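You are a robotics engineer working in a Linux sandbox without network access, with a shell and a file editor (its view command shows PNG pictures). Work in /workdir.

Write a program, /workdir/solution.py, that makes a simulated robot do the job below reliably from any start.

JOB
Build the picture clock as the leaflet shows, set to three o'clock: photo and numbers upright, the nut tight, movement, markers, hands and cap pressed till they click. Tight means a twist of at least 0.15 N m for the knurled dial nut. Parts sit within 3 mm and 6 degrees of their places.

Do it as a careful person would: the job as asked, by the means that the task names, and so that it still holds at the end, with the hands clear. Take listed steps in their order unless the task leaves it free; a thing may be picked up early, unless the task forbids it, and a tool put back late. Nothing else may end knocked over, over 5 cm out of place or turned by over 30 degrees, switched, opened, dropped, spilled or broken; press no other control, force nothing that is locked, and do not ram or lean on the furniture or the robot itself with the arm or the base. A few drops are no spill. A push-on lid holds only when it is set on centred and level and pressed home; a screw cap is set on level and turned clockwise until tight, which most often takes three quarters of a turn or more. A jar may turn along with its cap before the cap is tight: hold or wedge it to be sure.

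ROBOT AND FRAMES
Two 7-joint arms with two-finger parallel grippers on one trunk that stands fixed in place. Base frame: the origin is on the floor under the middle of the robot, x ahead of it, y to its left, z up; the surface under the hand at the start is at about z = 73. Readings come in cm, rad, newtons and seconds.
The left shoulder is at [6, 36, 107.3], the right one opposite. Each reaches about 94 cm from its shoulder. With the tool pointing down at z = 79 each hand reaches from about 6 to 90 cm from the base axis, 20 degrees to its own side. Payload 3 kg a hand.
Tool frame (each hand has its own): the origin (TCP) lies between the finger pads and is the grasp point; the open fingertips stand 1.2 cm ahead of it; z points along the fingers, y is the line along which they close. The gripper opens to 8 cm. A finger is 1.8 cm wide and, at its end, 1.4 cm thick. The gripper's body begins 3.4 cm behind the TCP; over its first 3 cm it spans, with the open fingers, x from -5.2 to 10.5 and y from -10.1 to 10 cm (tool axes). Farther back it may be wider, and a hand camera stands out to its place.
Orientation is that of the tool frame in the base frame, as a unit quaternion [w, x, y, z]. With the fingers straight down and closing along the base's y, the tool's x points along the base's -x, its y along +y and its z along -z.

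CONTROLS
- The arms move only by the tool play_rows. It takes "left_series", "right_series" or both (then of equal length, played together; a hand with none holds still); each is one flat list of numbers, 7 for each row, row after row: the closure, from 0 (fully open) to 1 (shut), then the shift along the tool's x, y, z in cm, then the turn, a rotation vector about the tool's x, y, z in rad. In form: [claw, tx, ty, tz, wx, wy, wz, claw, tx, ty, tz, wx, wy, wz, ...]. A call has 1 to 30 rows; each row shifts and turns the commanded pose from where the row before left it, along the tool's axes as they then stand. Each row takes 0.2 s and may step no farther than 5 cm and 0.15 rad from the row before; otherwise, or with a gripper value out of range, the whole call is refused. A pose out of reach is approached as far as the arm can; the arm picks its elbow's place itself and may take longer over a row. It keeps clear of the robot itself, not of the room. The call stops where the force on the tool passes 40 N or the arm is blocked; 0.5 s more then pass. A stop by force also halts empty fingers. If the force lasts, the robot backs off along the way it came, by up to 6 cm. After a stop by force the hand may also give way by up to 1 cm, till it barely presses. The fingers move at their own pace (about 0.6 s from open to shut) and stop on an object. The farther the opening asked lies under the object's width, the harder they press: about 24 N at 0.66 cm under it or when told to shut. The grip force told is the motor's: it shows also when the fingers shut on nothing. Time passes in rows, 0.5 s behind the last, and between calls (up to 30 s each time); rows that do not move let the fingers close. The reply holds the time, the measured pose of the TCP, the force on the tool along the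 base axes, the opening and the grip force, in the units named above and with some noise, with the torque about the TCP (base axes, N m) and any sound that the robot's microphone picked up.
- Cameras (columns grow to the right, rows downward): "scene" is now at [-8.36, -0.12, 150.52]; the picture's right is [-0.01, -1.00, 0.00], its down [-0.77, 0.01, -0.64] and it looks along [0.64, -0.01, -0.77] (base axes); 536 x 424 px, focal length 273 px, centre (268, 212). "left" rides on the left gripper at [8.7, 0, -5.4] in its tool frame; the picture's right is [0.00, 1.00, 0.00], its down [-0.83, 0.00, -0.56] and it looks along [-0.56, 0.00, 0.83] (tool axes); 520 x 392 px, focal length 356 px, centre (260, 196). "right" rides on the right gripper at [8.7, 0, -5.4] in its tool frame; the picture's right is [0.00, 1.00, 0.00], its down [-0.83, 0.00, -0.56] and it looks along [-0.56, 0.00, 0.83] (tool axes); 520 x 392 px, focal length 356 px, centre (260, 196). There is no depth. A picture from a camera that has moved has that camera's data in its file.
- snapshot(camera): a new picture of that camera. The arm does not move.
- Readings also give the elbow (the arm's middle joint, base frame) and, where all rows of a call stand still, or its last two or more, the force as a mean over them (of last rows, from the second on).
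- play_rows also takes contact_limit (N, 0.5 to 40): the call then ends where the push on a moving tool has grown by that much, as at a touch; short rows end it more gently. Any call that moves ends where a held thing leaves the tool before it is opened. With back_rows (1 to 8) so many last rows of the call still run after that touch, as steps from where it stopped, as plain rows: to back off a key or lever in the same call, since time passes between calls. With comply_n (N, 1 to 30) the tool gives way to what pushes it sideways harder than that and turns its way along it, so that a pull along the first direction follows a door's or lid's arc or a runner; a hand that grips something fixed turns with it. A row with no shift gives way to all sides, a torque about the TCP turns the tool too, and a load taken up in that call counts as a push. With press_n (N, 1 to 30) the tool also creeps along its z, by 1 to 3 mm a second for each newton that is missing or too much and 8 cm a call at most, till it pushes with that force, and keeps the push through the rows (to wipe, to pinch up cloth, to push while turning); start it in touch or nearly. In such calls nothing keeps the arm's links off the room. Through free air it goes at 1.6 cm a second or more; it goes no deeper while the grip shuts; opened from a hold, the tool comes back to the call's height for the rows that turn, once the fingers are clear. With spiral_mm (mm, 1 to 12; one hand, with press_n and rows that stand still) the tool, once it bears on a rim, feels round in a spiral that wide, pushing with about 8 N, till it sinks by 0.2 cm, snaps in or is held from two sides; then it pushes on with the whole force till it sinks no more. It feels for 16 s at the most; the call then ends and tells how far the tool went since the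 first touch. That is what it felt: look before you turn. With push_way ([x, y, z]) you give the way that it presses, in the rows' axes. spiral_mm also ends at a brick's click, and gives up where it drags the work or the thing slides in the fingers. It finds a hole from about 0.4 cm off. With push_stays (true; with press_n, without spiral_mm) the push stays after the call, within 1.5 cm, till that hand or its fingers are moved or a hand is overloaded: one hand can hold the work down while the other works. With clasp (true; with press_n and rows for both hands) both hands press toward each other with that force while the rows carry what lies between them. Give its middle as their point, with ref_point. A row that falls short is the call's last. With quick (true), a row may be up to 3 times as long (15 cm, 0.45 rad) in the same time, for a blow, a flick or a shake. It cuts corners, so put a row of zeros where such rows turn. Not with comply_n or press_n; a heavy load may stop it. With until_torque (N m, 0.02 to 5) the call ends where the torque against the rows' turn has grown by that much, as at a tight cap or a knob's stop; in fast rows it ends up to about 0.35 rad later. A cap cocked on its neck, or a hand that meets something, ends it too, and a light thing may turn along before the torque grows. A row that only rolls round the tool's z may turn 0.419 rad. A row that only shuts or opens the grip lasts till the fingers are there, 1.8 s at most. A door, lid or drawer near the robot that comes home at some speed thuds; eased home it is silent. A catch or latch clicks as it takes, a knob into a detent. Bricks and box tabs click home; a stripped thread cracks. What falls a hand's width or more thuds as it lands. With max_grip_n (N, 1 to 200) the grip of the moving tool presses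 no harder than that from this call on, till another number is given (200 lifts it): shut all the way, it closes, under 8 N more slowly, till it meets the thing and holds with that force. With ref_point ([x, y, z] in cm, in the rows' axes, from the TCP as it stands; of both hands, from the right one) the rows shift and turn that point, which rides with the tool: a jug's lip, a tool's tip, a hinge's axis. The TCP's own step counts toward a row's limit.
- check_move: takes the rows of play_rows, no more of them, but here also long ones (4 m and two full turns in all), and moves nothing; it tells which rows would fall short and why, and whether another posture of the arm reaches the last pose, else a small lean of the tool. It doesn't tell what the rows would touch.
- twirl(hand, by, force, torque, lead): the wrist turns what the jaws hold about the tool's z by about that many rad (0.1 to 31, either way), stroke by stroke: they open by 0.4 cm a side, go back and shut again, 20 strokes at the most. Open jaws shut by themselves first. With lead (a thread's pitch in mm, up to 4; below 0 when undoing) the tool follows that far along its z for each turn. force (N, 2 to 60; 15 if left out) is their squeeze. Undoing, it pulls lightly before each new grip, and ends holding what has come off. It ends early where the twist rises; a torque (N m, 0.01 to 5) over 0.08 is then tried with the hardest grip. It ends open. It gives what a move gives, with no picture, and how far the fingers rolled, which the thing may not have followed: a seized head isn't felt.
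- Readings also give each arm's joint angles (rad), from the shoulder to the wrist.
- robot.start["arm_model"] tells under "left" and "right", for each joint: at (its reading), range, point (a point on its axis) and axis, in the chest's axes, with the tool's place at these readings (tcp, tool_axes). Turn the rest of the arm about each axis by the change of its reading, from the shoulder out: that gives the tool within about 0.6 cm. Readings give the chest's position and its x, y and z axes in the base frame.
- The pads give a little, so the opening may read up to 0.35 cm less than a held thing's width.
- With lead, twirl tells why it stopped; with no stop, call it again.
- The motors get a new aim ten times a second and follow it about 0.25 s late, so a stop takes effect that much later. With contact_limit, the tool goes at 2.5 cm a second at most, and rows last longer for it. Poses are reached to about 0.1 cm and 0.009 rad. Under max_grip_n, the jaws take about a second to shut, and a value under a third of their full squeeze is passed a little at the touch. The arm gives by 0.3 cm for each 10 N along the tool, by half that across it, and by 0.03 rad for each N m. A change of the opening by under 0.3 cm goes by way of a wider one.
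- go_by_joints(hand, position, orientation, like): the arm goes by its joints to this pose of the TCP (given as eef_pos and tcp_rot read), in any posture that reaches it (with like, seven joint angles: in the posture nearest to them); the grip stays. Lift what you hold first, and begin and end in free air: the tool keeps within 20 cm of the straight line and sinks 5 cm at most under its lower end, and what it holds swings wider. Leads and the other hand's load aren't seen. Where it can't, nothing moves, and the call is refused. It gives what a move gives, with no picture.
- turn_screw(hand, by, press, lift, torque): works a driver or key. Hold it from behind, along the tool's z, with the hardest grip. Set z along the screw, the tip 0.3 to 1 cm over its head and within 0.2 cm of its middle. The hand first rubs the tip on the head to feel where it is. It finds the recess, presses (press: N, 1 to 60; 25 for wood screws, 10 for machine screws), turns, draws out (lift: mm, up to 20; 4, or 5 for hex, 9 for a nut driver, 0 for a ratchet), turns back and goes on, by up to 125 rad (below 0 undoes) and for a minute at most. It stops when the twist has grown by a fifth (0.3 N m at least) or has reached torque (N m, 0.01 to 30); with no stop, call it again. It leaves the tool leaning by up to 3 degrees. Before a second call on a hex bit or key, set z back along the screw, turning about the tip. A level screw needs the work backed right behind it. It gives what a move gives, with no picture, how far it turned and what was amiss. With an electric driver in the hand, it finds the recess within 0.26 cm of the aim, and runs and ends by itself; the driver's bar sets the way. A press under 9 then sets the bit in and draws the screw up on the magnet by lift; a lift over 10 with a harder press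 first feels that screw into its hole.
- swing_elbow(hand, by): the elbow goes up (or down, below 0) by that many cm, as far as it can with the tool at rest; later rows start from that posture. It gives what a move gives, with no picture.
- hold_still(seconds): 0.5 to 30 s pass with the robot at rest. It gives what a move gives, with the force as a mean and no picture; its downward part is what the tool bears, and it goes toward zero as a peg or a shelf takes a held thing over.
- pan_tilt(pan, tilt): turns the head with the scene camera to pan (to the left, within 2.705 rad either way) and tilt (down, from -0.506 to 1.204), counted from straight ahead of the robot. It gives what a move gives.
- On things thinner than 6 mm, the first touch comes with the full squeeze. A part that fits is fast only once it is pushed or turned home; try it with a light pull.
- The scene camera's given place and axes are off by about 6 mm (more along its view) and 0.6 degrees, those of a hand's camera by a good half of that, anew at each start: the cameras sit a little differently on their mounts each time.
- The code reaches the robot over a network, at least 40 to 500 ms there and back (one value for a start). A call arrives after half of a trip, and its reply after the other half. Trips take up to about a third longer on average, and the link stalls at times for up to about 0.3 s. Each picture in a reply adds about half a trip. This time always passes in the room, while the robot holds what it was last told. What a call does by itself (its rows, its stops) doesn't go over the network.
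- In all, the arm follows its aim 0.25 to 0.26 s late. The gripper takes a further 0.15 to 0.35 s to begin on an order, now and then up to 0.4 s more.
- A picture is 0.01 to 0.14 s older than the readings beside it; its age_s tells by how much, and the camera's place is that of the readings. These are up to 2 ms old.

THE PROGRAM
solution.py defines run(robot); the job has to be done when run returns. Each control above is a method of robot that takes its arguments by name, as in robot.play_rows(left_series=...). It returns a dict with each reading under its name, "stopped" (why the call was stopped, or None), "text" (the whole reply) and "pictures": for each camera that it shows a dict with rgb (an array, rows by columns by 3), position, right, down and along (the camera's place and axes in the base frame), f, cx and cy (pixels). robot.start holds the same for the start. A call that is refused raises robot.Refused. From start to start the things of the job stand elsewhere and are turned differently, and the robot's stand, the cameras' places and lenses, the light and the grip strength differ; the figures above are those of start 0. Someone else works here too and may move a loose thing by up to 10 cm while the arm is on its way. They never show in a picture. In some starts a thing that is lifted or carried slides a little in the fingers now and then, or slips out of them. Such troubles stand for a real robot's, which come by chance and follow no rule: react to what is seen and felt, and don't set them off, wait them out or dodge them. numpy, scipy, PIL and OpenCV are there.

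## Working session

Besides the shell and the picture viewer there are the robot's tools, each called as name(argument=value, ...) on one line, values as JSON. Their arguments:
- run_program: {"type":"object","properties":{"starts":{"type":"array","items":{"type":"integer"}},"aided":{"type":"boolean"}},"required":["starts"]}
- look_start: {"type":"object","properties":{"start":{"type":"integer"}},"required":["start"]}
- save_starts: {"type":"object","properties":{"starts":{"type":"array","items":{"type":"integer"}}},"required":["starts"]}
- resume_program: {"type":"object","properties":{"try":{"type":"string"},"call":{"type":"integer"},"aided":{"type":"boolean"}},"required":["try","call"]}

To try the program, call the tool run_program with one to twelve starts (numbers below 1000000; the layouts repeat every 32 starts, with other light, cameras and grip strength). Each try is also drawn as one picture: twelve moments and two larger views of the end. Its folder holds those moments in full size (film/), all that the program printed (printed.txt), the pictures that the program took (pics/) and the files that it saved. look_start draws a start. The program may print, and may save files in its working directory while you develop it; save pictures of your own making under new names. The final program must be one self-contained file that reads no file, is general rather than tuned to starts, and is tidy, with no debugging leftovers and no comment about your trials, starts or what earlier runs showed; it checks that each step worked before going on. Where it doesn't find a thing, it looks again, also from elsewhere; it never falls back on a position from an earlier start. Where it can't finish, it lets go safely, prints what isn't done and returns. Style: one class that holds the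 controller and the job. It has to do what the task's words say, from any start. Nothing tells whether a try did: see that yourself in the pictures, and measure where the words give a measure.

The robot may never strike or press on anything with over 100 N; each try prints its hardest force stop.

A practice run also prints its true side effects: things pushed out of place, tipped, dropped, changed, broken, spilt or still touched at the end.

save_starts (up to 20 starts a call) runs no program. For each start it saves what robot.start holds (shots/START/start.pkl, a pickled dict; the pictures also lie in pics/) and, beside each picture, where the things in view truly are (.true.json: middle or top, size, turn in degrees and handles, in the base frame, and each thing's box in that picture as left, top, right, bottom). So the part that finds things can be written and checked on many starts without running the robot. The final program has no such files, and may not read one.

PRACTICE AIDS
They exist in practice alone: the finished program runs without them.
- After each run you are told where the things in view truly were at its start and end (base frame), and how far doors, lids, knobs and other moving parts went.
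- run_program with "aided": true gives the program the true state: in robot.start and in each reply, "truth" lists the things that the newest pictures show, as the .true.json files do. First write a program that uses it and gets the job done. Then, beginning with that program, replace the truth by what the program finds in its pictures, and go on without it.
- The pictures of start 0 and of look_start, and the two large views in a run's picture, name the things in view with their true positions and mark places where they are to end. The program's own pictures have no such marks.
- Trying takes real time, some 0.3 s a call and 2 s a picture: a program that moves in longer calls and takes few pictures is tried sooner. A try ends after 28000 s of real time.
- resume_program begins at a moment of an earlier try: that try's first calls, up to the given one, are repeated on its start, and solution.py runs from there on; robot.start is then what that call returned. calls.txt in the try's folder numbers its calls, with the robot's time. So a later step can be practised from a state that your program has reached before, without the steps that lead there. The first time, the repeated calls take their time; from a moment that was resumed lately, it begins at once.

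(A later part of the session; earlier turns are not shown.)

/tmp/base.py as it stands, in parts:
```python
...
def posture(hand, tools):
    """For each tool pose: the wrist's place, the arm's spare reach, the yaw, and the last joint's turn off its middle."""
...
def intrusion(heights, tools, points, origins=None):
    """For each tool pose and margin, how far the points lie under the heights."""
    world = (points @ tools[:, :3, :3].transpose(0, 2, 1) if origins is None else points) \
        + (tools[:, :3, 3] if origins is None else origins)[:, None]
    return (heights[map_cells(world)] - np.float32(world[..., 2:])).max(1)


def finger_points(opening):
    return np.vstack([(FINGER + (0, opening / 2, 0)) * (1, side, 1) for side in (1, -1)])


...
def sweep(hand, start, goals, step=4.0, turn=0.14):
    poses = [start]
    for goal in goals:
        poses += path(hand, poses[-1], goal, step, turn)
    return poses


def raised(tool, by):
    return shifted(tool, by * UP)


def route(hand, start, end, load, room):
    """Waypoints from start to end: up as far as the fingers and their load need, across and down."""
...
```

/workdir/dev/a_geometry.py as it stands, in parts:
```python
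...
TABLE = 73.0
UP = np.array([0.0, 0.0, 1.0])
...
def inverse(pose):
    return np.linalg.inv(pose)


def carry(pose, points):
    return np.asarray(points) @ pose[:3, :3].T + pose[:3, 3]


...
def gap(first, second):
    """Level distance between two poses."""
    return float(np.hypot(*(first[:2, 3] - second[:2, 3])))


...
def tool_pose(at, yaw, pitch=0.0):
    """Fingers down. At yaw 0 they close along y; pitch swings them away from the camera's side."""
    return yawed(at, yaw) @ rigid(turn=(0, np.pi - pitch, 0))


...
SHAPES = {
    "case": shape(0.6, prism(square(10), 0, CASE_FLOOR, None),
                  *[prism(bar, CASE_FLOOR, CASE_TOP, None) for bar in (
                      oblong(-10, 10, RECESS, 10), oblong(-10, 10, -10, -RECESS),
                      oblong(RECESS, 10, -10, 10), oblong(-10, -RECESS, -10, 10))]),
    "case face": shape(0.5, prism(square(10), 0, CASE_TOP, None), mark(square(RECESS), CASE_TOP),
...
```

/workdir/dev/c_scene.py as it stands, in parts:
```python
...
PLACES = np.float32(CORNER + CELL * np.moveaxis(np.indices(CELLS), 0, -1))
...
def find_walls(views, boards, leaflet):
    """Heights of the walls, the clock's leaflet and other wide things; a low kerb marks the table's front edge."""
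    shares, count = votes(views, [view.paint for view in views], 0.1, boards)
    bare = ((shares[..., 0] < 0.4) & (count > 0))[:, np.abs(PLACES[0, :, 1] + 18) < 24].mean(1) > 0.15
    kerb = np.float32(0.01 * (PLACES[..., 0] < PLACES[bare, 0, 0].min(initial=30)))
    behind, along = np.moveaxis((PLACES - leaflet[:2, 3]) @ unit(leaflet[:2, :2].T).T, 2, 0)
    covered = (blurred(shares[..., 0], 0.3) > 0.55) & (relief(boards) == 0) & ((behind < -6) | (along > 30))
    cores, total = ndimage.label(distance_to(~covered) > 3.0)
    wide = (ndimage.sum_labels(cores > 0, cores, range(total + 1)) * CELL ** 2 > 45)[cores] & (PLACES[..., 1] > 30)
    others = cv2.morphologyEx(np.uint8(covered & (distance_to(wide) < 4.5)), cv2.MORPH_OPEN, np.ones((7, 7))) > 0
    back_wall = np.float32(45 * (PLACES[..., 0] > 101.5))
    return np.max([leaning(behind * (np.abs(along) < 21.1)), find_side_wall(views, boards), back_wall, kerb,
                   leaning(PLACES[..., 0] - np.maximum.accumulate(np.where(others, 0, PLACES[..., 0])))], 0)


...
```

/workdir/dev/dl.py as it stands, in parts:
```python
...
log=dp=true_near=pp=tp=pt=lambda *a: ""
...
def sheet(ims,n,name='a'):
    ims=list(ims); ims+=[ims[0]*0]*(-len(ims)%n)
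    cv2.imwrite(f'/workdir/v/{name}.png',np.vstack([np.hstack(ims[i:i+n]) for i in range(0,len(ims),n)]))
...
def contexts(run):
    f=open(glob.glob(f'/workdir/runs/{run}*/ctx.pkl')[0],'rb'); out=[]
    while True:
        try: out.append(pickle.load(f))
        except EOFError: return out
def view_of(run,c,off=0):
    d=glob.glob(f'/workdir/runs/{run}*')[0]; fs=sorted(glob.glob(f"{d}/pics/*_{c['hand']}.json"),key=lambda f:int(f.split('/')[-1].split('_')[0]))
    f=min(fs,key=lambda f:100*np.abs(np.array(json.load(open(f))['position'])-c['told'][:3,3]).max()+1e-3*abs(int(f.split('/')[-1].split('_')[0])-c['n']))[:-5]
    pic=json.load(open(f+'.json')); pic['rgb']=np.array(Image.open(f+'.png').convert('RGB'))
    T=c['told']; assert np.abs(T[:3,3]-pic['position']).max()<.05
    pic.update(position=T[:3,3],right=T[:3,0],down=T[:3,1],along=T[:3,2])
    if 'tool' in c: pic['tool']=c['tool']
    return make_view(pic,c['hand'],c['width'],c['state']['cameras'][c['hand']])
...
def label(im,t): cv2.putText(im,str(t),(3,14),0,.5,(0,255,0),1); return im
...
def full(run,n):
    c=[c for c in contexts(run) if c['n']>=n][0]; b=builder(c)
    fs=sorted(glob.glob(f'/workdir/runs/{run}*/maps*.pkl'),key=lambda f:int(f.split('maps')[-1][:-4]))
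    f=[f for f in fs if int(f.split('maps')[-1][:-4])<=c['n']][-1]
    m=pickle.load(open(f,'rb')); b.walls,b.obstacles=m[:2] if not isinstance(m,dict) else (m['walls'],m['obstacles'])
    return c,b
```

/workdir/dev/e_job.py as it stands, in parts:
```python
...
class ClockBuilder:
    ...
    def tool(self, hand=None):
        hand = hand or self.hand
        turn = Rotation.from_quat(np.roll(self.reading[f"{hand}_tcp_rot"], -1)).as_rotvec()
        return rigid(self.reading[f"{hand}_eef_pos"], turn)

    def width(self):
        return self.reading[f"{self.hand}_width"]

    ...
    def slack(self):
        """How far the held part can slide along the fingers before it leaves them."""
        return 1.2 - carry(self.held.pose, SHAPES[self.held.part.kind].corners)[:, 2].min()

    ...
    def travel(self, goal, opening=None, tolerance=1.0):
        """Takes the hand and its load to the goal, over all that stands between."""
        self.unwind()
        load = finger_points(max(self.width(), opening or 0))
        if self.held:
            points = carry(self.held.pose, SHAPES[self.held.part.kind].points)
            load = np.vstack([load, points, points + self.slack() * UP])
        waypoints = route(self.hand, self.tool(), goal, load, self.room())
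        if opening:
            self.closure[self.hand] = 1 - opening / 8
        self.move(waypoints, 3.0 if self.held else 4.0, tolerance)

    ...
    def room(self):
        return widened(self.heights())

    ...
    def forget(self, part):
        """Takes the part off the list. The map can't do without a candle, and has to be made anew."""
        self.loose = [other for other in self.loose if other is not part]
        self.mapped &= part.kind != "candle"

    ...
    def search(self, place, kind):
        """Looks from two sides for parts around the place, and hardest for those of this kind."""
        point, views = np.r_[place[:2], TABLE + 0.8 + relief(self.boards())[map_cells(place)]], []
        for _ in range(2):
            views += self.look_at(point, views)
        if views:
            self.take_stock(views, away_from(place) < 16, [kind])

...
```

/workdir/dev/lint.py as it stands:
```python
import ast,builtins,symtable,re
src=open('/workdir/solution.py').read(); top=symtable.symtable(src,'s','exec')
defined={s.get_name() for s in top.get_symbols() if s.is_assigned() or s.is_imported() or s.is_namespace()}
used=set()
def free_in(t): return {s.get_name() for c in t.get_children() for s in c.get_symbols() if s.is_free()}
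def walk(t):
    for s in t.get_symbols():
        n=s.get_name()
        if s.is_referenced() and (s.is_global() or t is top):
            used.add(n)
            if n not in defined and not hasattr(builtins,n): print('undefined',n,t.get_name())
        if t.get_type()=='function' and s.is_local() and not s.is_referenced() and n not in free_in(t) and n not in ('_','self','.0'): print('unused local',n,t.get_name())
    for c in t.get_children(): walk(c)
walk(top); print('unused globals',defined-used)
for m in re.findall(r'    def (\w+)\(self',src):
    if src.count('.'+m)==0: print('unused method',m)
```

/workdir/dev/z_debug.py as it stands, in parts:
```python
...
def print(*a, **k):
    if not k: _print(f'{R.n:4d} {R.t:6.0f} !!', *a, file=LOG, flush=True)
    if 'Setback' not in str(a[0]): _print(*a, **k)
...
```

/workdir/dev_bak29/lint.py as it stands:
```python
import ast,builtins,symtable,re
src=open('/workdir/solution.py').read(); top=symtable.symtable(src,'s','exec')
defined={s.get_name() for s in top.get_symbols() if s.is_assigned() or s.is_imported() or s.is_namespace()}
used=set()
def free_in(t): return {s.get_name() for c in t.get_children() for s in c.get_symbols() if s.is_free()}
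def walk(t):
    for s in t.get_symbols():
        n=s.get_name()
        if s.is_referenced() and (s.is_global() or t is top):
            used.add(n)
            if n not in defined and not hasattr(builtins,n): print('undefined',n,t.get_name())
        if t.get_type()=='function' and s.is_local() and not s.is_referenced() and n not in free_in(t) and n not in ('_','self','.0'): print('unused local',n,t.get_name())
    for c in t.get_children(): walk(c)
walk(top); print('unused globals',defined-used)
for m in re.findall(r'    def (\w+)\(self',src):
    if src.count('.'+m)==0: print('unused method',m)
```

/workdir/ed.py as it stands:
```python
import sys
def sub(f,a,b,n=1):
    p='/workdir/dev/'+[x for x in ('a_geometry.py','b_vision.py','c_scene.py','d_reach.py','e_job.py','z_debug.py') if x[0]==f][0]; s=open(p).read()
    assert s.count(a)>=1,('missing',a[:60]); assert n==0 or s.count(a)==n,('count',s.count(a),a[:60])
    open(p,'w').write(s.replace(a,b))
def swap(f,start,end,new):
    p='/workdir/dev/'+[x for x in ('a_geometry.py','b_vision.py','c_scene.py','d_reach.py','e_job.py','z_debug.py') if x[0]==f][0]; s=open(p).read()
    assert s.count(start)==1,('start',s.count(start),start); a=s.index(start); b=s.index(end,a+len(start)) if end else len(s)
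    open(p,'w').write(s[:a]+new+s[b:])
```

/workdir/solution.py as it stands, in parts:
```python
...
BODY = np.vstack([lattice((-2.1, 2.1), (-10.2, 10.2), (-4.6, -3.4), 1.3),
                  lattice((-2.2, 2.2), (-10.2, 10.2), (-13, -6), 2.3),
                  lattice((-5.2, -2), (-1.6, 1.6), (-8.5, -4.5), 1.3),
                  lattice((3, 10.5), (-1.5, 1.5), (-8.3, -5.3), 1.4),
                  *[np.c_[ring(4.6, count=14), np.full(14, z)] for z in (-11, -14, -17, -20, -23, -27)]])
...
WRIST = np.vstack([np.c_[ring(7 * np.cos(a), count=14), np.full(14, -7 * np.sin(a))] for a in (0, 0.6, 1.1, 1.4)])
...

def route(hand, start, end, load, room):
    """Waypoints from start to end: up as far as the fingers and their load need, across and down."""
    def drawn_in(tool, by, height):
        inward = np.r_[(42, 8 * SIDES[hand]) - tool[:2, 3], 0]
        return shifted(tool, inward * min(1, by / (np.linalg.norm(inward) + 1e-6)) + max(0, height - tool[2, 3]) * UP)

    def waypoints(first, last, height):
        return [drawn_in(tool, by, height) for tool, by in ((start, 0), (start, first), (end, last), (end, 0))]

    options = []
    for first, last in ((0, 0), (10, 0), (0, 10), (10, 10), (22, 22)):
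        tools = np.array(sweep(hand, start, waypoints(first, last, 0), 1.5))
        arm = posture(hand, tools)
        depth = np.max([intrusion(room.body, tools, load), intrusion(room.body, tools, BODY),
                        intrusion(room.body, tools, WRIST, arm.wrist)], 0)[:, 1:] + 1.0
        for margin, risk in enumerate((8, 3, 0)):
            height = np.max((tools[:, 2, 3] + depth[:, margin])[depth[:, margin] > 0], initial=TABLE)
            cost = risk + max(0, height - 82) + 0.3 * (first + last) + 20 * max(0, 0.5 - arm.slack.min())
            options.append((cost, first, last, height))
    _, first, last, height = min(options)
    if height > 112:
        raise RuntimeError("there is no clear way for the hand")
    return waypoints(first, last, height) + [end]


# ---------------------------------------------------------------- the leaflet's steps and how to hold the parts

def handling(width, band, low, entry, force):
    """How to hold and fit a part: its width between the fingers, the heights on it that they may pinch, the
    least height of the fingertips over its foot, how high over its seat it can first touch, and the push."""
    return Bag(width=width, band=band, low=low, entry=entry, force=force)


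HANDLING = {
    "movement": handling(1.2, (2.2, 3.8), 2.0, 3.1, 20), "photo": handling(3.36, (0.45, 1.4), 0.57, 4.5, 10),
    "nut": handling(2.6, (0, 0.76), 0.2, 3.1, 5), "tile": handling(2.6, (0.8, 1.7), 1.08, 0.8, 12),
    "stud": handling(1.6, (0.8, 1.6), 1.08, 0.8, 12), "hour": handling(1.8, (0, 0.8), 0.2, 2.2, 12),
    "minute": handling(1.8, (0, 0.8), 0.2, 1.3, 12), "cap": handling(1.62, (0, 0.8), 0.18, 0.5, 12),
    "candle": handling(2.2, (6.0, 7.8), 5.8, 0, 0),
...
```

View /workdir/v/a.png

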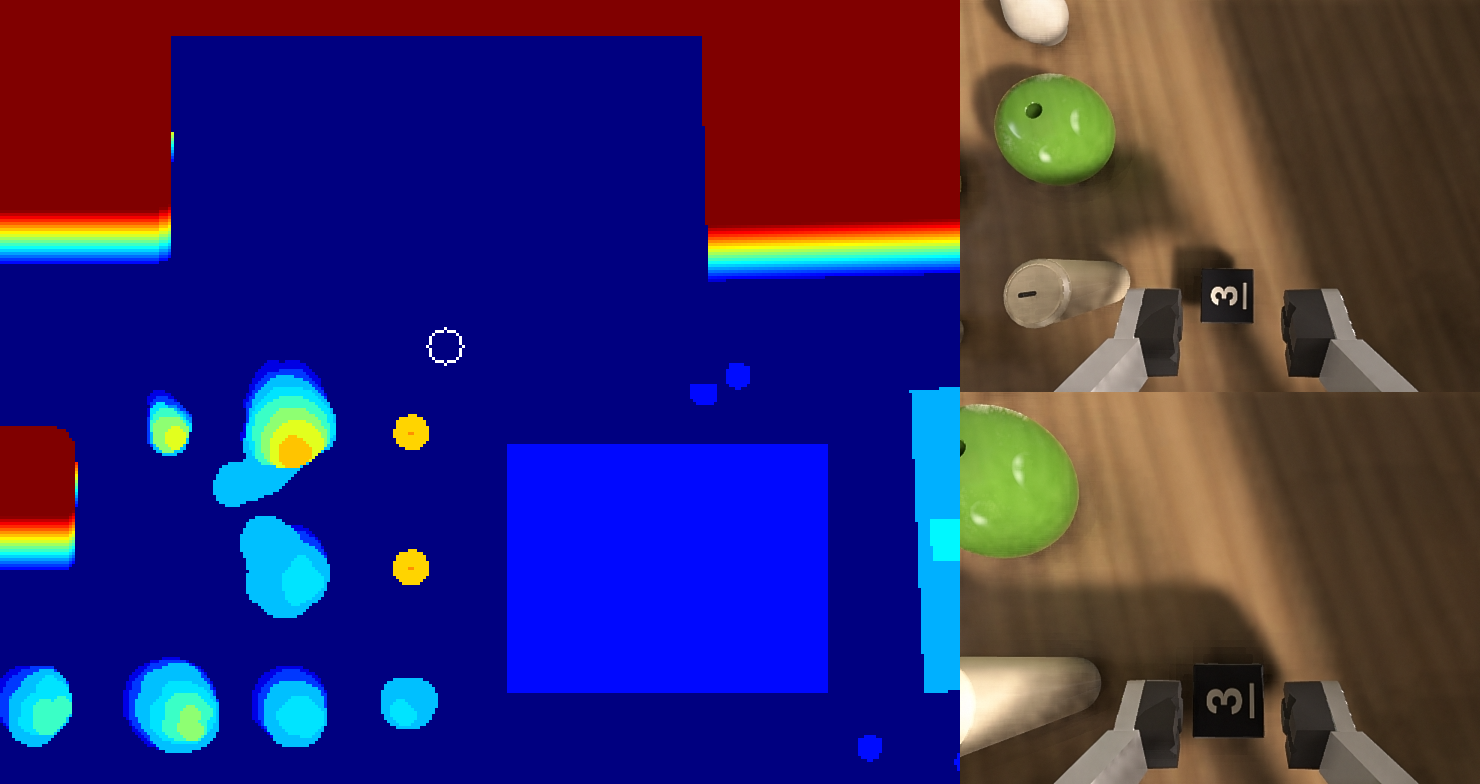

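```bash
cd /workdir; cat > dev/q84.py <<'E'
import re,glob,sys,numpy as np
for f in sorted(sum([glob.glob(f'/workdir/runs/{r}_*/log.txt') for r in sys.argv[1:]],[])):
    L=open(f).read().split('\n'); ch=None
    for i,l in enumerate(L):
        if ' choose ' in l: ch=l
        if 'slipped out' in l:
            p=L[i-1]; pos=np.array(eval(re.search(r'pos (\[[^\]]*\])',p).group(1))); row=re.search(r'row (\d+)',p)
            a,b=[np.array(list(map(float,m.split()[:3]))) for m in re.findall(r'\[([^\]]*)\]',ch)[-2:]]
            nw=next((k for k in L[i:] if ' new [' in k and "new []" not in k),'')
            kind=re.search(r'choose ([a-z]+)',ch).group(1); m=re.search(kind+r'\d*\[([^\]]*)\]',nw)
            q=np.array(list(map(float,m.group(1).split()[:3]))) if m else pos*np.nan
            d=(b-a)[:2]; d/=np.linalg.norm(d)
            print(f[-11:-8],f'{kind:8}','row',row and row.group(1),'from',a[:2].round(),'to',b[:2].round(),'at',pos.round(),'found',q.round(),'ahead %.0f side %.0f'%((q-pos)[:2]@d,d[0]*(q-pos)[1]-d[1]*(q-pos)[0]),p.split('heard')[-1] if 'heard' in p else '', 'p',re.findall(r' p(-?\d+)\]',ch)[0])
E
python dev/q84.py 040 042 043 044 045
cat > dev/q85.py <<'E'
exec(open('/workdir/dev/dl.py').read())
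run='045_start346'
c,b=full(run,326)
print('kerb',PLACES[:,0,0][(b.walls[:,400]>0)&(b.walls[:,400]<.1)].max(initial=0))
part=[p for p in b.loose if p.number==3][0]; b.forget(part)
s=tool_pose((80.8,21.8,78.1),np.radians(-107),np.radians(46)); e=tool_pose((38,-.7,78.9),np.radians(-167),np.radians(46))
w=route('left',s,e,finger_points(2.5),b.room()); print([x[:3,3] for x in w])
sheet([label(view_of(run,k).rgb[...,::-1].copy(),k['n']) for k in contexts(run) if 334<k['n']<360][:6],3)
E
timeout 100 python dev/q85.py; grep "^33[2-6] " runs/045_start346/calls.txt
```

```text
300 stud     row 16 from [71. 23.] to [ 59. -11.] at [62. -4. 84.] found [66.  7. 75.] ahead -12 side 0  p -11
308 tile     row 15 from [80. 23.] to [40.  4.] at [50.  8. 79.] found [62. 14. 75.] ahead -13 side -0  p -0
319 tile     row 8 from [47. 13.] to [63.  5.] at [50. 12. 82.] found [44.  9. 75.] ahead -4 side -5  p -0
322 tile     row 11 from [44. -0.] to [68.  5.] at [54.  2. 82.] found [47.  1. 73.] ahead -8 side 0  p -0
326 stud     row 8 from [ 51. -10.] to [ 69. -21.] at [ 59. -15.  83.] found [47. -9. 75.] ahead -13 side -1  p -0
326 stud     row None from [40.  4.] to [ 57. -17.] at [40.  4. 76.] found [40.  4. 73.] ahead -1 side 0  p -0
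327 stud     row 7 from [84. 16.] to [ 61. -20.] at [81. 12. 83.] found [84. 14. 75.] ahead -4 side 2  p -11
328 tile     row None from [43. -2.] to [43. -1.] at [44. -2. 75.] found [43. -1. 73.] ahead 1 side -0  p -23
329 photo    row 7 from [ 72. -55.] to [ 68. -13.] at [ 71. -51.  85.] found [ 72. -55.  73.] ahead -4 side 0  p -0
329 hour     row None from [44.  7.] to [ 68. -13.] at [44.  7. 75.] found [44.  7. 73.] ahead 0 side 0  p -0
332 stud     row 9 from [51. -9.] to [ 75. -21.] at [ 60. -13.  84.] found [52. -5. 75.] ahead -10 side 4  p -0
333 stud     row 13 from [78.  9.] to [44. -0.] at [53.  2. 79.] found [66.  6. 75.] ahead -13 side 0  p -0
335 movement row 7 from [ 74. -60.] to [ 69. -22.] at [ 74. -55.  86.] found [ 78. -58.  73.] ahead -4 side -3  p -0
335 nut      row None from [ 77. -48.] to [ 69. -22.] at [ 77. -48.  75.] found [ 77. -48.  73.] ahead -0 side 0  p -0
335 hour     row None from [ 54. -32.] to [ 68. -22.] at [ 54. -32.  75.] found [ 55. -32.  73.] ahead 0 side -0  p -0
336 tile     row 13 from [45.  1.] to [ 58. -31.] at [ 53. -20.  84.] found [49. -9. 73.] ahead -12 side -0  p -0
336 tile     row None from [49. -9.] to [ 58. -31.] at [49. -9. 76.] found [48. -9. 73.] ahead -0 side -0  p -0
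336 stud     row 8 from [ 61. -10.] to [ 66. -19.] at [ 63. -12.  82.] found [ 61. -13.  75.] ahead -0 side -2  p -0
338 nut      row 13 from [ 38. -52.] to [ 65. -21.] at [ 60. -26.  84.] found [ 55. -34.  74.] ahead -9 side -2  p -0
338 tile     row 30 from [76. 16.] to [44. -3.] at [43. -3. 81.] found [46. -2. 73.] ahead -3 side 0  p -0
338 cap      row 12 from [ 40. -31.] to [ 64. -21.] at [ 59. -23.  84.] found [ 48. -30.  74.] ahead -13 side -2  p -0
342 photo    row None from [ 61. -27.] to [63. -4.] at [ 61. -27.  75.] found [ 61. -26.  73.] ahead 0 side 0  p -0
342 hour     row 10 from [39. -1.] to [62. -3.] at [49. -2. 83.] found [40. -1. 73.] ahead -9 side 1  p -0
342 hour     row None from [40. -1.] to [62. -3.] at [40. -1. 74.] found [40. -1. 73.] ahead 0 side -0  p -0
343 stud     row 10 from [41. -3.] to [ 55. -18.] at [ 52. -14.  82.] found [44. -6. 74.] ahead -12 side -0  p -0
343 stud     row None from [44. -7.] to [42.  3.] at [44. -7. 75.] found [43. -6. 74.] ahead 1 side 1  p -14
346 movement row 7 from [ 82. -50.] to [ 69. -19.] at [ 81. -47.  86.] found [ 82. -52.  73.] ahead -5 side 1  p -0
346 tile     row 26 from [81. 22.] to [38. -1.] at [38. -1. 79.] found [24.  5. 74.] ahead 9 side -11 : thud, thud p 46
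351 nut      row None from [ 65. -45.] to [63. -3.] at [ 65. -45.  75.] found [ 65. -45.  73.] ahead -0 side -0  p -0
351 tile     row 14 from [40. -6.] to [ 63. -11.] at [53. -9. 82.] found [47. -7. 73.] ahead -7 side -0  p -0
351 cap      row 8 from [ 59. -19.] to [63. -3.] at [ 60. -14.  84.] found [ 59. -19.  73.] ahead -5 side 0  p -0
354 stud     row 13 from [48. 21.] to [ 63. -11.] at [59. -2. 82.] found [54. 10. 73.] ahead -13 side 1  p -0
kerb 24.8
[array([80.8  , 21.8  , 87.471]), array([80.8  , 21.8  , 87.471]), array([38.   , -0.7  , 87.471]), array([38.   , -0.7  , 87.471]), array([38. , -0.7, 78.9])]
332 587.5 s play_rows
333 588.7 s play_rows
334 594.6 s play_rows
335 596.1 s play_rows
336 596.2 s check_move
```

View /workdir/v/a.png

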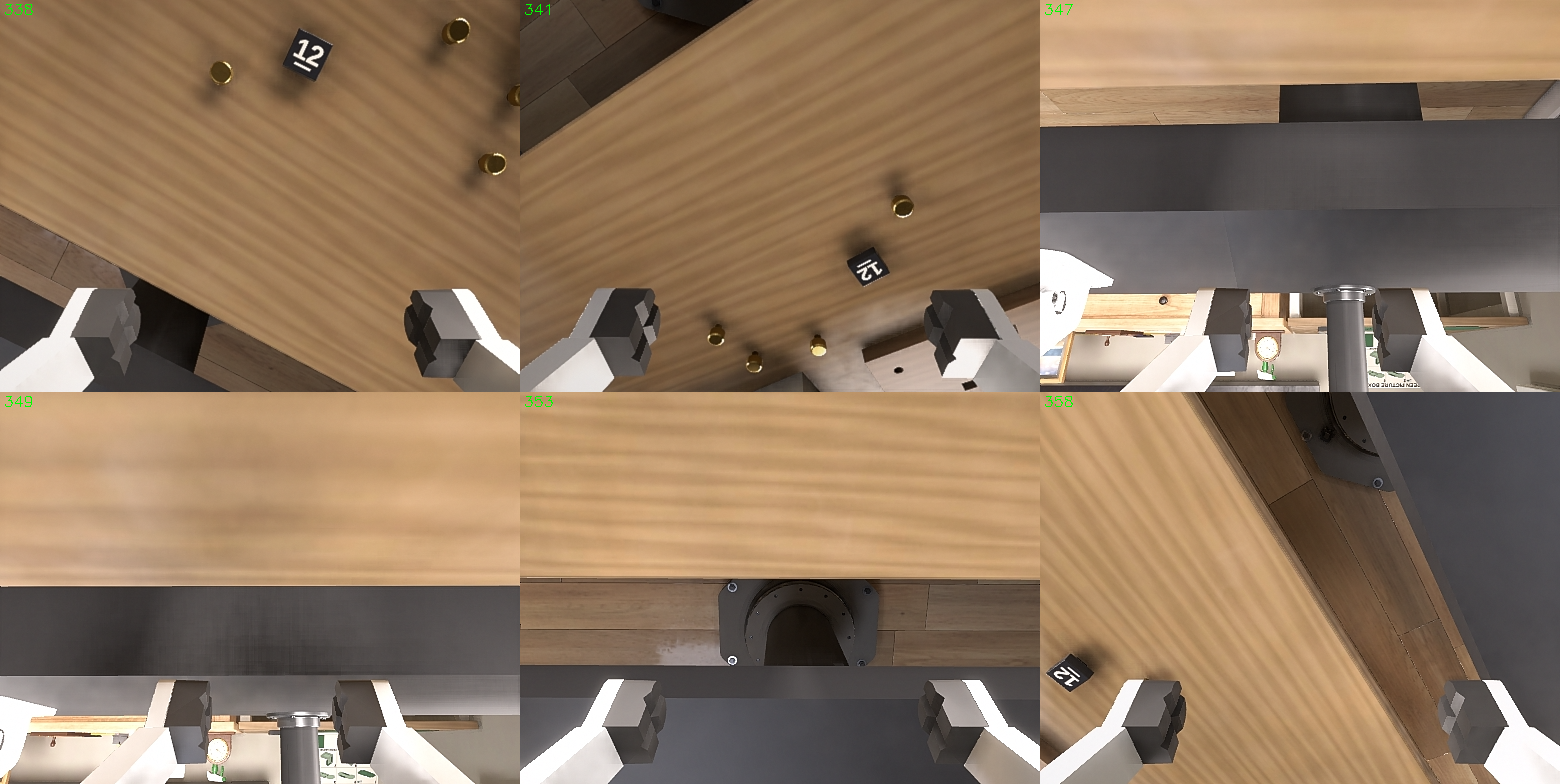

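```bash
cd /workdir; cp -r dev dev_bak30; python - <<'E'
from ed import *
sub('d','''def route(hand, start, end, load, room):
''','''def shortfall(hand, tools, load, room):
    """For each tool pose and each of three margins, how much higher the hand and its load must be to pass there."""
    wrist = intrusion(room.body, tools, WRIST, posture(hand, tools).wrist)
    return np.max([intrusion(room.body, tools, load), intrusion(room.body, tools, BODY), wrist], 0)[:, 1:] + 1.0


def route(hand, start, end, load, room):
''')
sub('d','''        arm = posture(hand, tools)
        depth = np.max([intrusion(room.body, tools, load), intrusion(room.body, tools, BODY),
                        intrusion(room.body, tools, WRIST, arm.wrist)], 0)[:, 1:] + 1.0
''','''        arm, depth = posture(hand, tools), shortfall(hand, tools, load, room)
''')
sub('d','''    return waypoints(first, last, height) + [end]

''','''    return waypoints(first, last, height) + [end]


def kept_low(hand, start, waypoints, load, room):
    """The route, let down wherever there is room under it, so that a part can't fall far and bounce away."""
    stops = np.array(sweep(hand, waypoints[0], waypoints[1:-1], 9, 1.0))
    spare = [-shortfall(hand, np.array(sweep(hand, first, [second], 1.5)), load, room).max()
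             for first, second in zip(stops, stops[1:])]
    least = np.maximum(np.linspace(start[2, 3], waypoints[-1][2, 3], len(stops)), TABLE + 6.5)
    drops = np.min([[np.inf] + spare, spare + [np.inf], stops[:, 2, 3] - least], 0)
    return [raised(stop, -max(0, drop)) for stop, drop in zip(stops, drops)] + waypoints[-1:]

''')
swap('e','''        load = finger_points(max(self.width(), opening or 0))
''','''        if opening:
''','''        start, room, load = self.tool(), self.room(), finger_points(max(self.width(), opening or 0))
        if self.held:
            points = carry(self.held.pose, SHAPES[self.held.part.kind].points)
            load = np.vstack([load, points, points + self.slack() * UP])
        waypoints = route(self.hand, start, goal, load, room)
        if self.held:
            waypoints = kept_low(self.hand, start, waypoints, load, room)
''')
sub('c','''PLACES[bare, 0, 0].min(initial=30)))''','''PLACES[bare, 0, 0].min(initial=30) + 1.5))''')
E
sed -n '/def travel/,/def swing/p' dev/e_job.py
cat > dev/q85.py <<'E'
exec(open('/workdir/dev/dl.py').read())
import re
for run in sys.argv[1:]:
  for l in open(f'/workdir/runs/{run}/log.txt'):
    if ' choose ' not in l or 'DRAG' in l: continue
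    n=int(l.split()[0]); c,b=full(run,n); hand='left' if ' left' in l else 'right'
    P=[]
    for m in re.findall(r'\[([^\]]*)\]',l)[-2:]:
        w=m.split(); P.append(tool_pose(list(map(float,w[:3])),np.radians(float(w[3][1:])),np.radians(float(w[4][1:]))))
    part=min(b.loose,key=lambda p:gap(p.pose,P[0])); b.forget(part)
    pts=carry(inverse(P[0])@part.pose,SHAPES[part.kind].points); sl=1.2-pts[:,2].min()
    load=np.vstack([finger_points(HANDLING[part.kind].width),pts,pts+sl*UP])
    s=raised(P[0],2.5); e=raised(P[1],HANDLING[part.kind].entry+4 if 'final' in l else 1.8+sl)
    room=b.room(); w=route(hand,s,e,load,room); t=time.time(); k=kept_low(hand,s,w,load,room)
    print(run[-3:],n,part.kind,s[:3,3].round(),e[:3,3].round(),np.round([x[2,3] for x in w[1:3]],1),np.round([x[2,3] for x in k],1),round(time.time()-t,2))
E
timeout 300 python dev/q85.py 045_start346 045_start350
```

```text
    def travel(self, goal, opening=None, tolerance=1.0):
        """Takes the hand and its load to the goal, over all that stands between."""
        self.unwind()
        start, room, load = self.tool(), self.room(), finger_points(max(self.width(), opening or 0))
        if self.held:
            points = carry(self.held.pose, SHAPES[self.held.part.kind].points)
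            load = np.vstack([load, points, points + self.slack() * UP])
        waypoints = route(self.hand, start, goal, load, room)
        if self.held:
            waypoints = kept_low(self.hand, start, waypoints, load, room)
        if opening:
            self.closure[self.hand] = 1 - opening / 8
        self.move(waypoints, 3.0 if self.held else 4.0, tolerance)

    def swing(self, goal):
346 74 movement [ 82. -50.  79.] [ 69. -19.  84.] [85.9 85.9] [82.3 82.7 85.9 85.9 85.9 85.9 85.9 83.8] 0.01
346 96 movement [ 82. -52.  79.] [ 69. -19.  84.] [85.9 85.9] [82.3 82.7 85.9 85.9 85.9 85.9 85.9 83.8] 0.01
346 123 photo [ 69. -40.  77.] [ 69. -19.  86.] [84.2 85.6] [79.5 80.9 83.8 84.3 84.7 85.6 85.6] 0.0
346 135 photo [ 62. -39.  77.] [ 69. -19.  86.] [84.2 85.6] [81.  81.  83.9 84.4 84.7 85.6 85.6] 0.0
346 163 nut [ 66. -61.  77.] [ 69. -19.  85.] [76.9 85.2] [76.9 76.9 78.6 80.2 81.6 82.8 84.3 85.2 85.2] 0.01
346 237 tile [51. 13. 78.] [ 68. -12.  83.] [79.3 82.9] [79.3 79.3 79.5 80.3 81.2 82.  82.9 82.9] 0.01
346 266 tile [80. 10. 78.] [38. -1. 78.] [79.3 79.3] [79.3 79.3 79.3 79.3 79.3 79.3 79.3 79.3 77.7] 0.01
346 292 tile [38. -1. 78.] [ 61. -20.  83.] [77.8 82.9] [77.8 77.8 79.1 80.3 81.3 82.5 82.9 82.9] 0.01
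346 322 tile [81. 22. 78.] [38. -1. 79.] [87.5 87.5] [84.3 85.8 87.5 87.5 87.5 80.3 80.3 80.3 80.3 79.1] 0.01
346 345 tile [26.  5. 77.] [42. -6. 79.] [79.2 79.2] [79.2 79.2 79.2 79.2 79.2 79.2 78.7] 0.01
350 74 movement [ 60. -43.  79.] [68. -8. 84.] [85.9 85.9] [82.3 82.7 83.7 85.9 85.9 85.9 85.9 85.9 83.8] 0.01
350 100 photo [ 68. -28.  77.] [68. -8. 86.] [84.2 85.6] [79.5 80.9 84.  84.5 84.7 85.6 85.6] 0.0
350 128 nut [ 51. -10.  77.] [68. -8. 85.] [83.6 85.2] [79.5 80.  83.1 83.9 85.2 85.2] 0.0
350 201 tile [80. 17. 78.] [68. -0. 83.] [79.3 82.9] [79.3 79.3 79.9 81.1 82.3 82.9 82.9] 0.0
350 228 tile [48.  4. 78.] [60. -8. 83.] [81.3 82.9] [79.5 79.5 80.1 81.2 81.6 82.  82.9 82.9] 0.01
350 257 tile [45. 20. 78.] [ 68. -16.  83.] [83.7 83.7] [79.5 79.5 79.6 81.3 82.8 83.7 83.7 82.9 82.9] 0.01
350 284 candle [66. 35. 82.] [62. 35. 85.] [86.5 86.5] [86.5 86.5 86.5 86.5 84.8] 0.0
350 351 tile [70. 35. 78.] [41.  2. 78.] [81.1 81.1] [81.1 81.1 81.1 81.1 79.6 79.6 79.6 79.5 78. ] 0.01
350 380 tile [40.  1. 78.] [76. -8. 83.] [84.5 84.5] [79.5 79.5 80.5 82.1 84.5 84.5 84.5 82.9 82.9] 0.01
350 407 stud [ 80. -26.  78.] [ 63. -16.  83.] [82.1 82.9] [79.5 79.5 81.9 82.2 82.4 82.9 82.9] 0.0
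350 431 stud [49. -5. 78.] [ 72. -16.  83.] [82.1 82.9] [79.5 81.9 82.1 82.4 82.4 82.9 82.9] 0.01
350 455 stud [50. -0. 78.] [ 60. -12.  83.] [82.1 82.9] [79.5 80.9 82.  82.4 82.9 82.9] 0.0
350 486 stud [83.  8. 78.] [ 76. -13.  83.] [97.5 97.5] [96.6 97.5 97.5 94.  87.3 83.2 83.2] 0.0
350 514 stud [47. 12. 78.] [60. -3. 83.] [81.3 82.9] [79.5 79.5 80.7 81.3 81.9 82.9 82.9] 0.0
350 538 stud [83. 12. 78.] [76. -4. 83.] [83.2 83.2] [83.2 83.2 83.2 83.2 83.1 83.1] 0.0
350 566 stud [79.  5. 78.] [63.  0. 83.] [82.1 82.9] [80.5 81.8 82.1 82.5 82.9 82.9] 0.0
350 594 stud [62. 31. 78.] [72.  0. 83.] [84.5 84.5] [84.5 84.5 84.5 82.2 82.3 82.3 83.1 83.1] 0.01
350 623 hour [ 84. -49.  77.] [68. -8. 85.] [79.6 85.4] [79.5 79.5 79.5 80.6 81.8 83.  84.2 85.4 85.4] 0.01
350 651 minute [ 41. -23.  77.] [68. -8. 85.] [81.3 85.2] [79.5 79.5 80.3 81.3 83.3 84.3 85.2 85.2] 0.01
350 679 cap [ 83. -42.  77.] [68. -8. 85.] [77.1 85.2] [77.1 77.1 78.7 80.3 81.6 83.1 84.7 85.2 85.2] 0.01
```

```bash
cd /workdir; ls; cat mk.sh; ./mk.sh dev; python dev/lint.py | tail -20; diff -r dev dev_bak30 | head -150
```

```text
dev
dev_bak20
dev_bak21
dev_bak22
dev_bak23
dev_bak24
dev_bak25
dev_bak26
dev_bak27
dev_bak28
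dev_bak29
dev_bak30
ed.py
lg.sh
mk.sh
mkexp.py
ov.sh
pics
runs
shots
solution.py
start0
v
#!/bin/bash
# mk.sh [dev [run call] | final]
cd /workdir
if [ "$1" = final ]; then cat dev/[a-e]_*.py | grep -v '#DBG' > solution.py
else cat dev/[a-e]_*.py dev/z_debug.py > solution.py
 [ -n "$2" ] && sed -i "s/^RESUME = None/RESUME = ('$2', $3)/" solution.py
fi
python -c "import ast;ast.parse(open('/workdir/solution.py').read())"; wc -l solution.py
2250 solution.py
unused local spread seated_pose
unused local groups review
undefined B call
undefined R log
undefined R true_near
undefined R look
undefined R survey
undefined R attempt
unused local s choose
unused local g pick
undefined R unwind
unused local s holding_at
undefined RNG play
undefined R play
unused local s kinds_left
undefined R print
undefined R run
undefined B run
unused globals {'run', 'copy'}
unused method __init__
diff -r dev/c_scene.py dev_bak30/c_scene.py
170c170
<     kerb = np.float32(0.01 * (PLACES[..., 0] < PLACES[bare, 0, 0].min(initial=30) + 1.5))
---
>     kerb = np.float32(0.01 * (PLACES[..., 0] < PLACES[bare, 0, 0].min(initial=30)))
diff -r dev/d_reach.py dev_bak30/d_reach.py
102,107d101
< def shortfall(hand, tools, load, room):
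<     """For each tool pose and each of three margins, how much higher the hand and its load must be to pass there."""
<     wrist = intrusion(room.body, tools, WRIST, posture(hand, tools).wrist)
<     return np.max([intrusion(room.body, tools, load), intrusion(room.body, tools, BODY), wrist], 0)[:, 1:] + 1.0
< 
< 
120c114,116
<         arm, depth = posture(hand, tools), shortfall(hand, tools, load, room)
---
>         arm = posture(hand, tools)
>         depth = np.max([intrusion(room.body, tools, load), intrusion(room.body, tools, BODY),
>                         intrusion(room.body, tools, WRIST, arm.wrist)], 0)[:, 1:] + 1.0
129,138d124
< 
< 
< def kept_low(hand, start, waypoints, load, room):
<     """The route, let down wherever there is room under it, so that a part can't fall far and bounce away."""
<     stops = np.array(sweep(hand, waypoints[0], waypoints[1:-1], 9, 1.0))
<     spare = [-shortfall(hand, np.array(sweep(hand, first, [second], 1.5)), load, room).max()
<              for first, second in zip(stops, stops[1:])]
<     least = np.maximum(np.linspace(start[2, 3], waypoints[-1][2, 3], len(stops)), TABLE + 6.5)
<     drops = np.min([[np.inf] + spare, spare + [np.inf], stops[:, 2, 3] - least], 0)
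<     return [raised(stop, -max(0, drop)) for stop, drop in zip(stops, drops)] + waypoints[-1:]
diff -r dev/e_job.py dev_bak30/e_job.py
107c107
<         start, room, load = self.tool(), self.room(), finger_points(max(self.width(), opening or 0))
---
>         load = finger_points(max(self.width(), opening or 0))
111,113c111
<         waypoints = route(self.hand, start, goal, load, room)
<         if self.held:
<             waypoints = kept_low(self.hand, start, waypoints, load, room)
---
>         waypoints = route(self.hand, self.tool(), goal, load, self.room())
diff -r dev/q85.py dev_bak30/q85.py
2,15c2,8
< import re
< for run in sys.argv[1:]:
<   for l in open(f'/workdir/runs/{run}/log.txt'):
<     if ' choose ' not in l or 'DRAG' in l: continue
<     n=int(l.split()[0]); c,b=full(run,n); hand='left' if ' left' in l else 'right'
<     P=[]
<     for m in re.findall(r'\[([^\]]*)\]',l)[-2:]:
<         w=m.split(); P.append(tool_pose(list(map(float,w[:3])),np.radians(float(w[3][1:])),np.radians(float(w[4][1:]))))
<     part=min(b.loose,key=lambda p:gap(p.pose,P[0])); b.forget(part)
<     pts=carry(inverse(P[0])@part.pose,SHAPES[part.kind].points); sl=1.2-pts[:,2].min()
<     load=np.vstack([finger_points(HANDLING[part.kind].width),pts,pts+sl*UP])
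<     s=raised(P[0],2.5); e=raised(P[1],HANDLING[part.kind].entry+4 if 'final' in l else 1.8+sl)
<     room=b.room(); w=route(hand,s,e,load,room); t=time.time(); k=kept_low(hand,s,w,load,room)
<     print(run[-3:],n,part.kind,s[:3,3].round(),e[:3,3].round(),np.round([x[2,3] for x in w[1:3]],1),np.round([x[2,3] for x in k],1),round(time.time()-t,2))
---
> run='045_start346'
> c,b=full(run,326)
> print('kerb',PLACES[:,0,0][(b.walls[:,400]>0)&(b.walls[:,400]<.1)].max(initial=0))
> part=[p for p in b.loose if p.number==3][0]; b.forget(part)
> s=tool_pose((80.8,21.8,78.1),np.radians(-107),np.radians(46)); e=tool_pose((38,-.7,78.9),np.radians(-167),np.radians(46))
> w=route('left',s,e,finger_points(2.5),b.room()); print([x[:3,3] for x in w])
> sheet([label(view_of(run,k).rgb[...,::-1].copy(),k['n']) for k in contexts(run) if 334<k['n']<360][:6],3)
```

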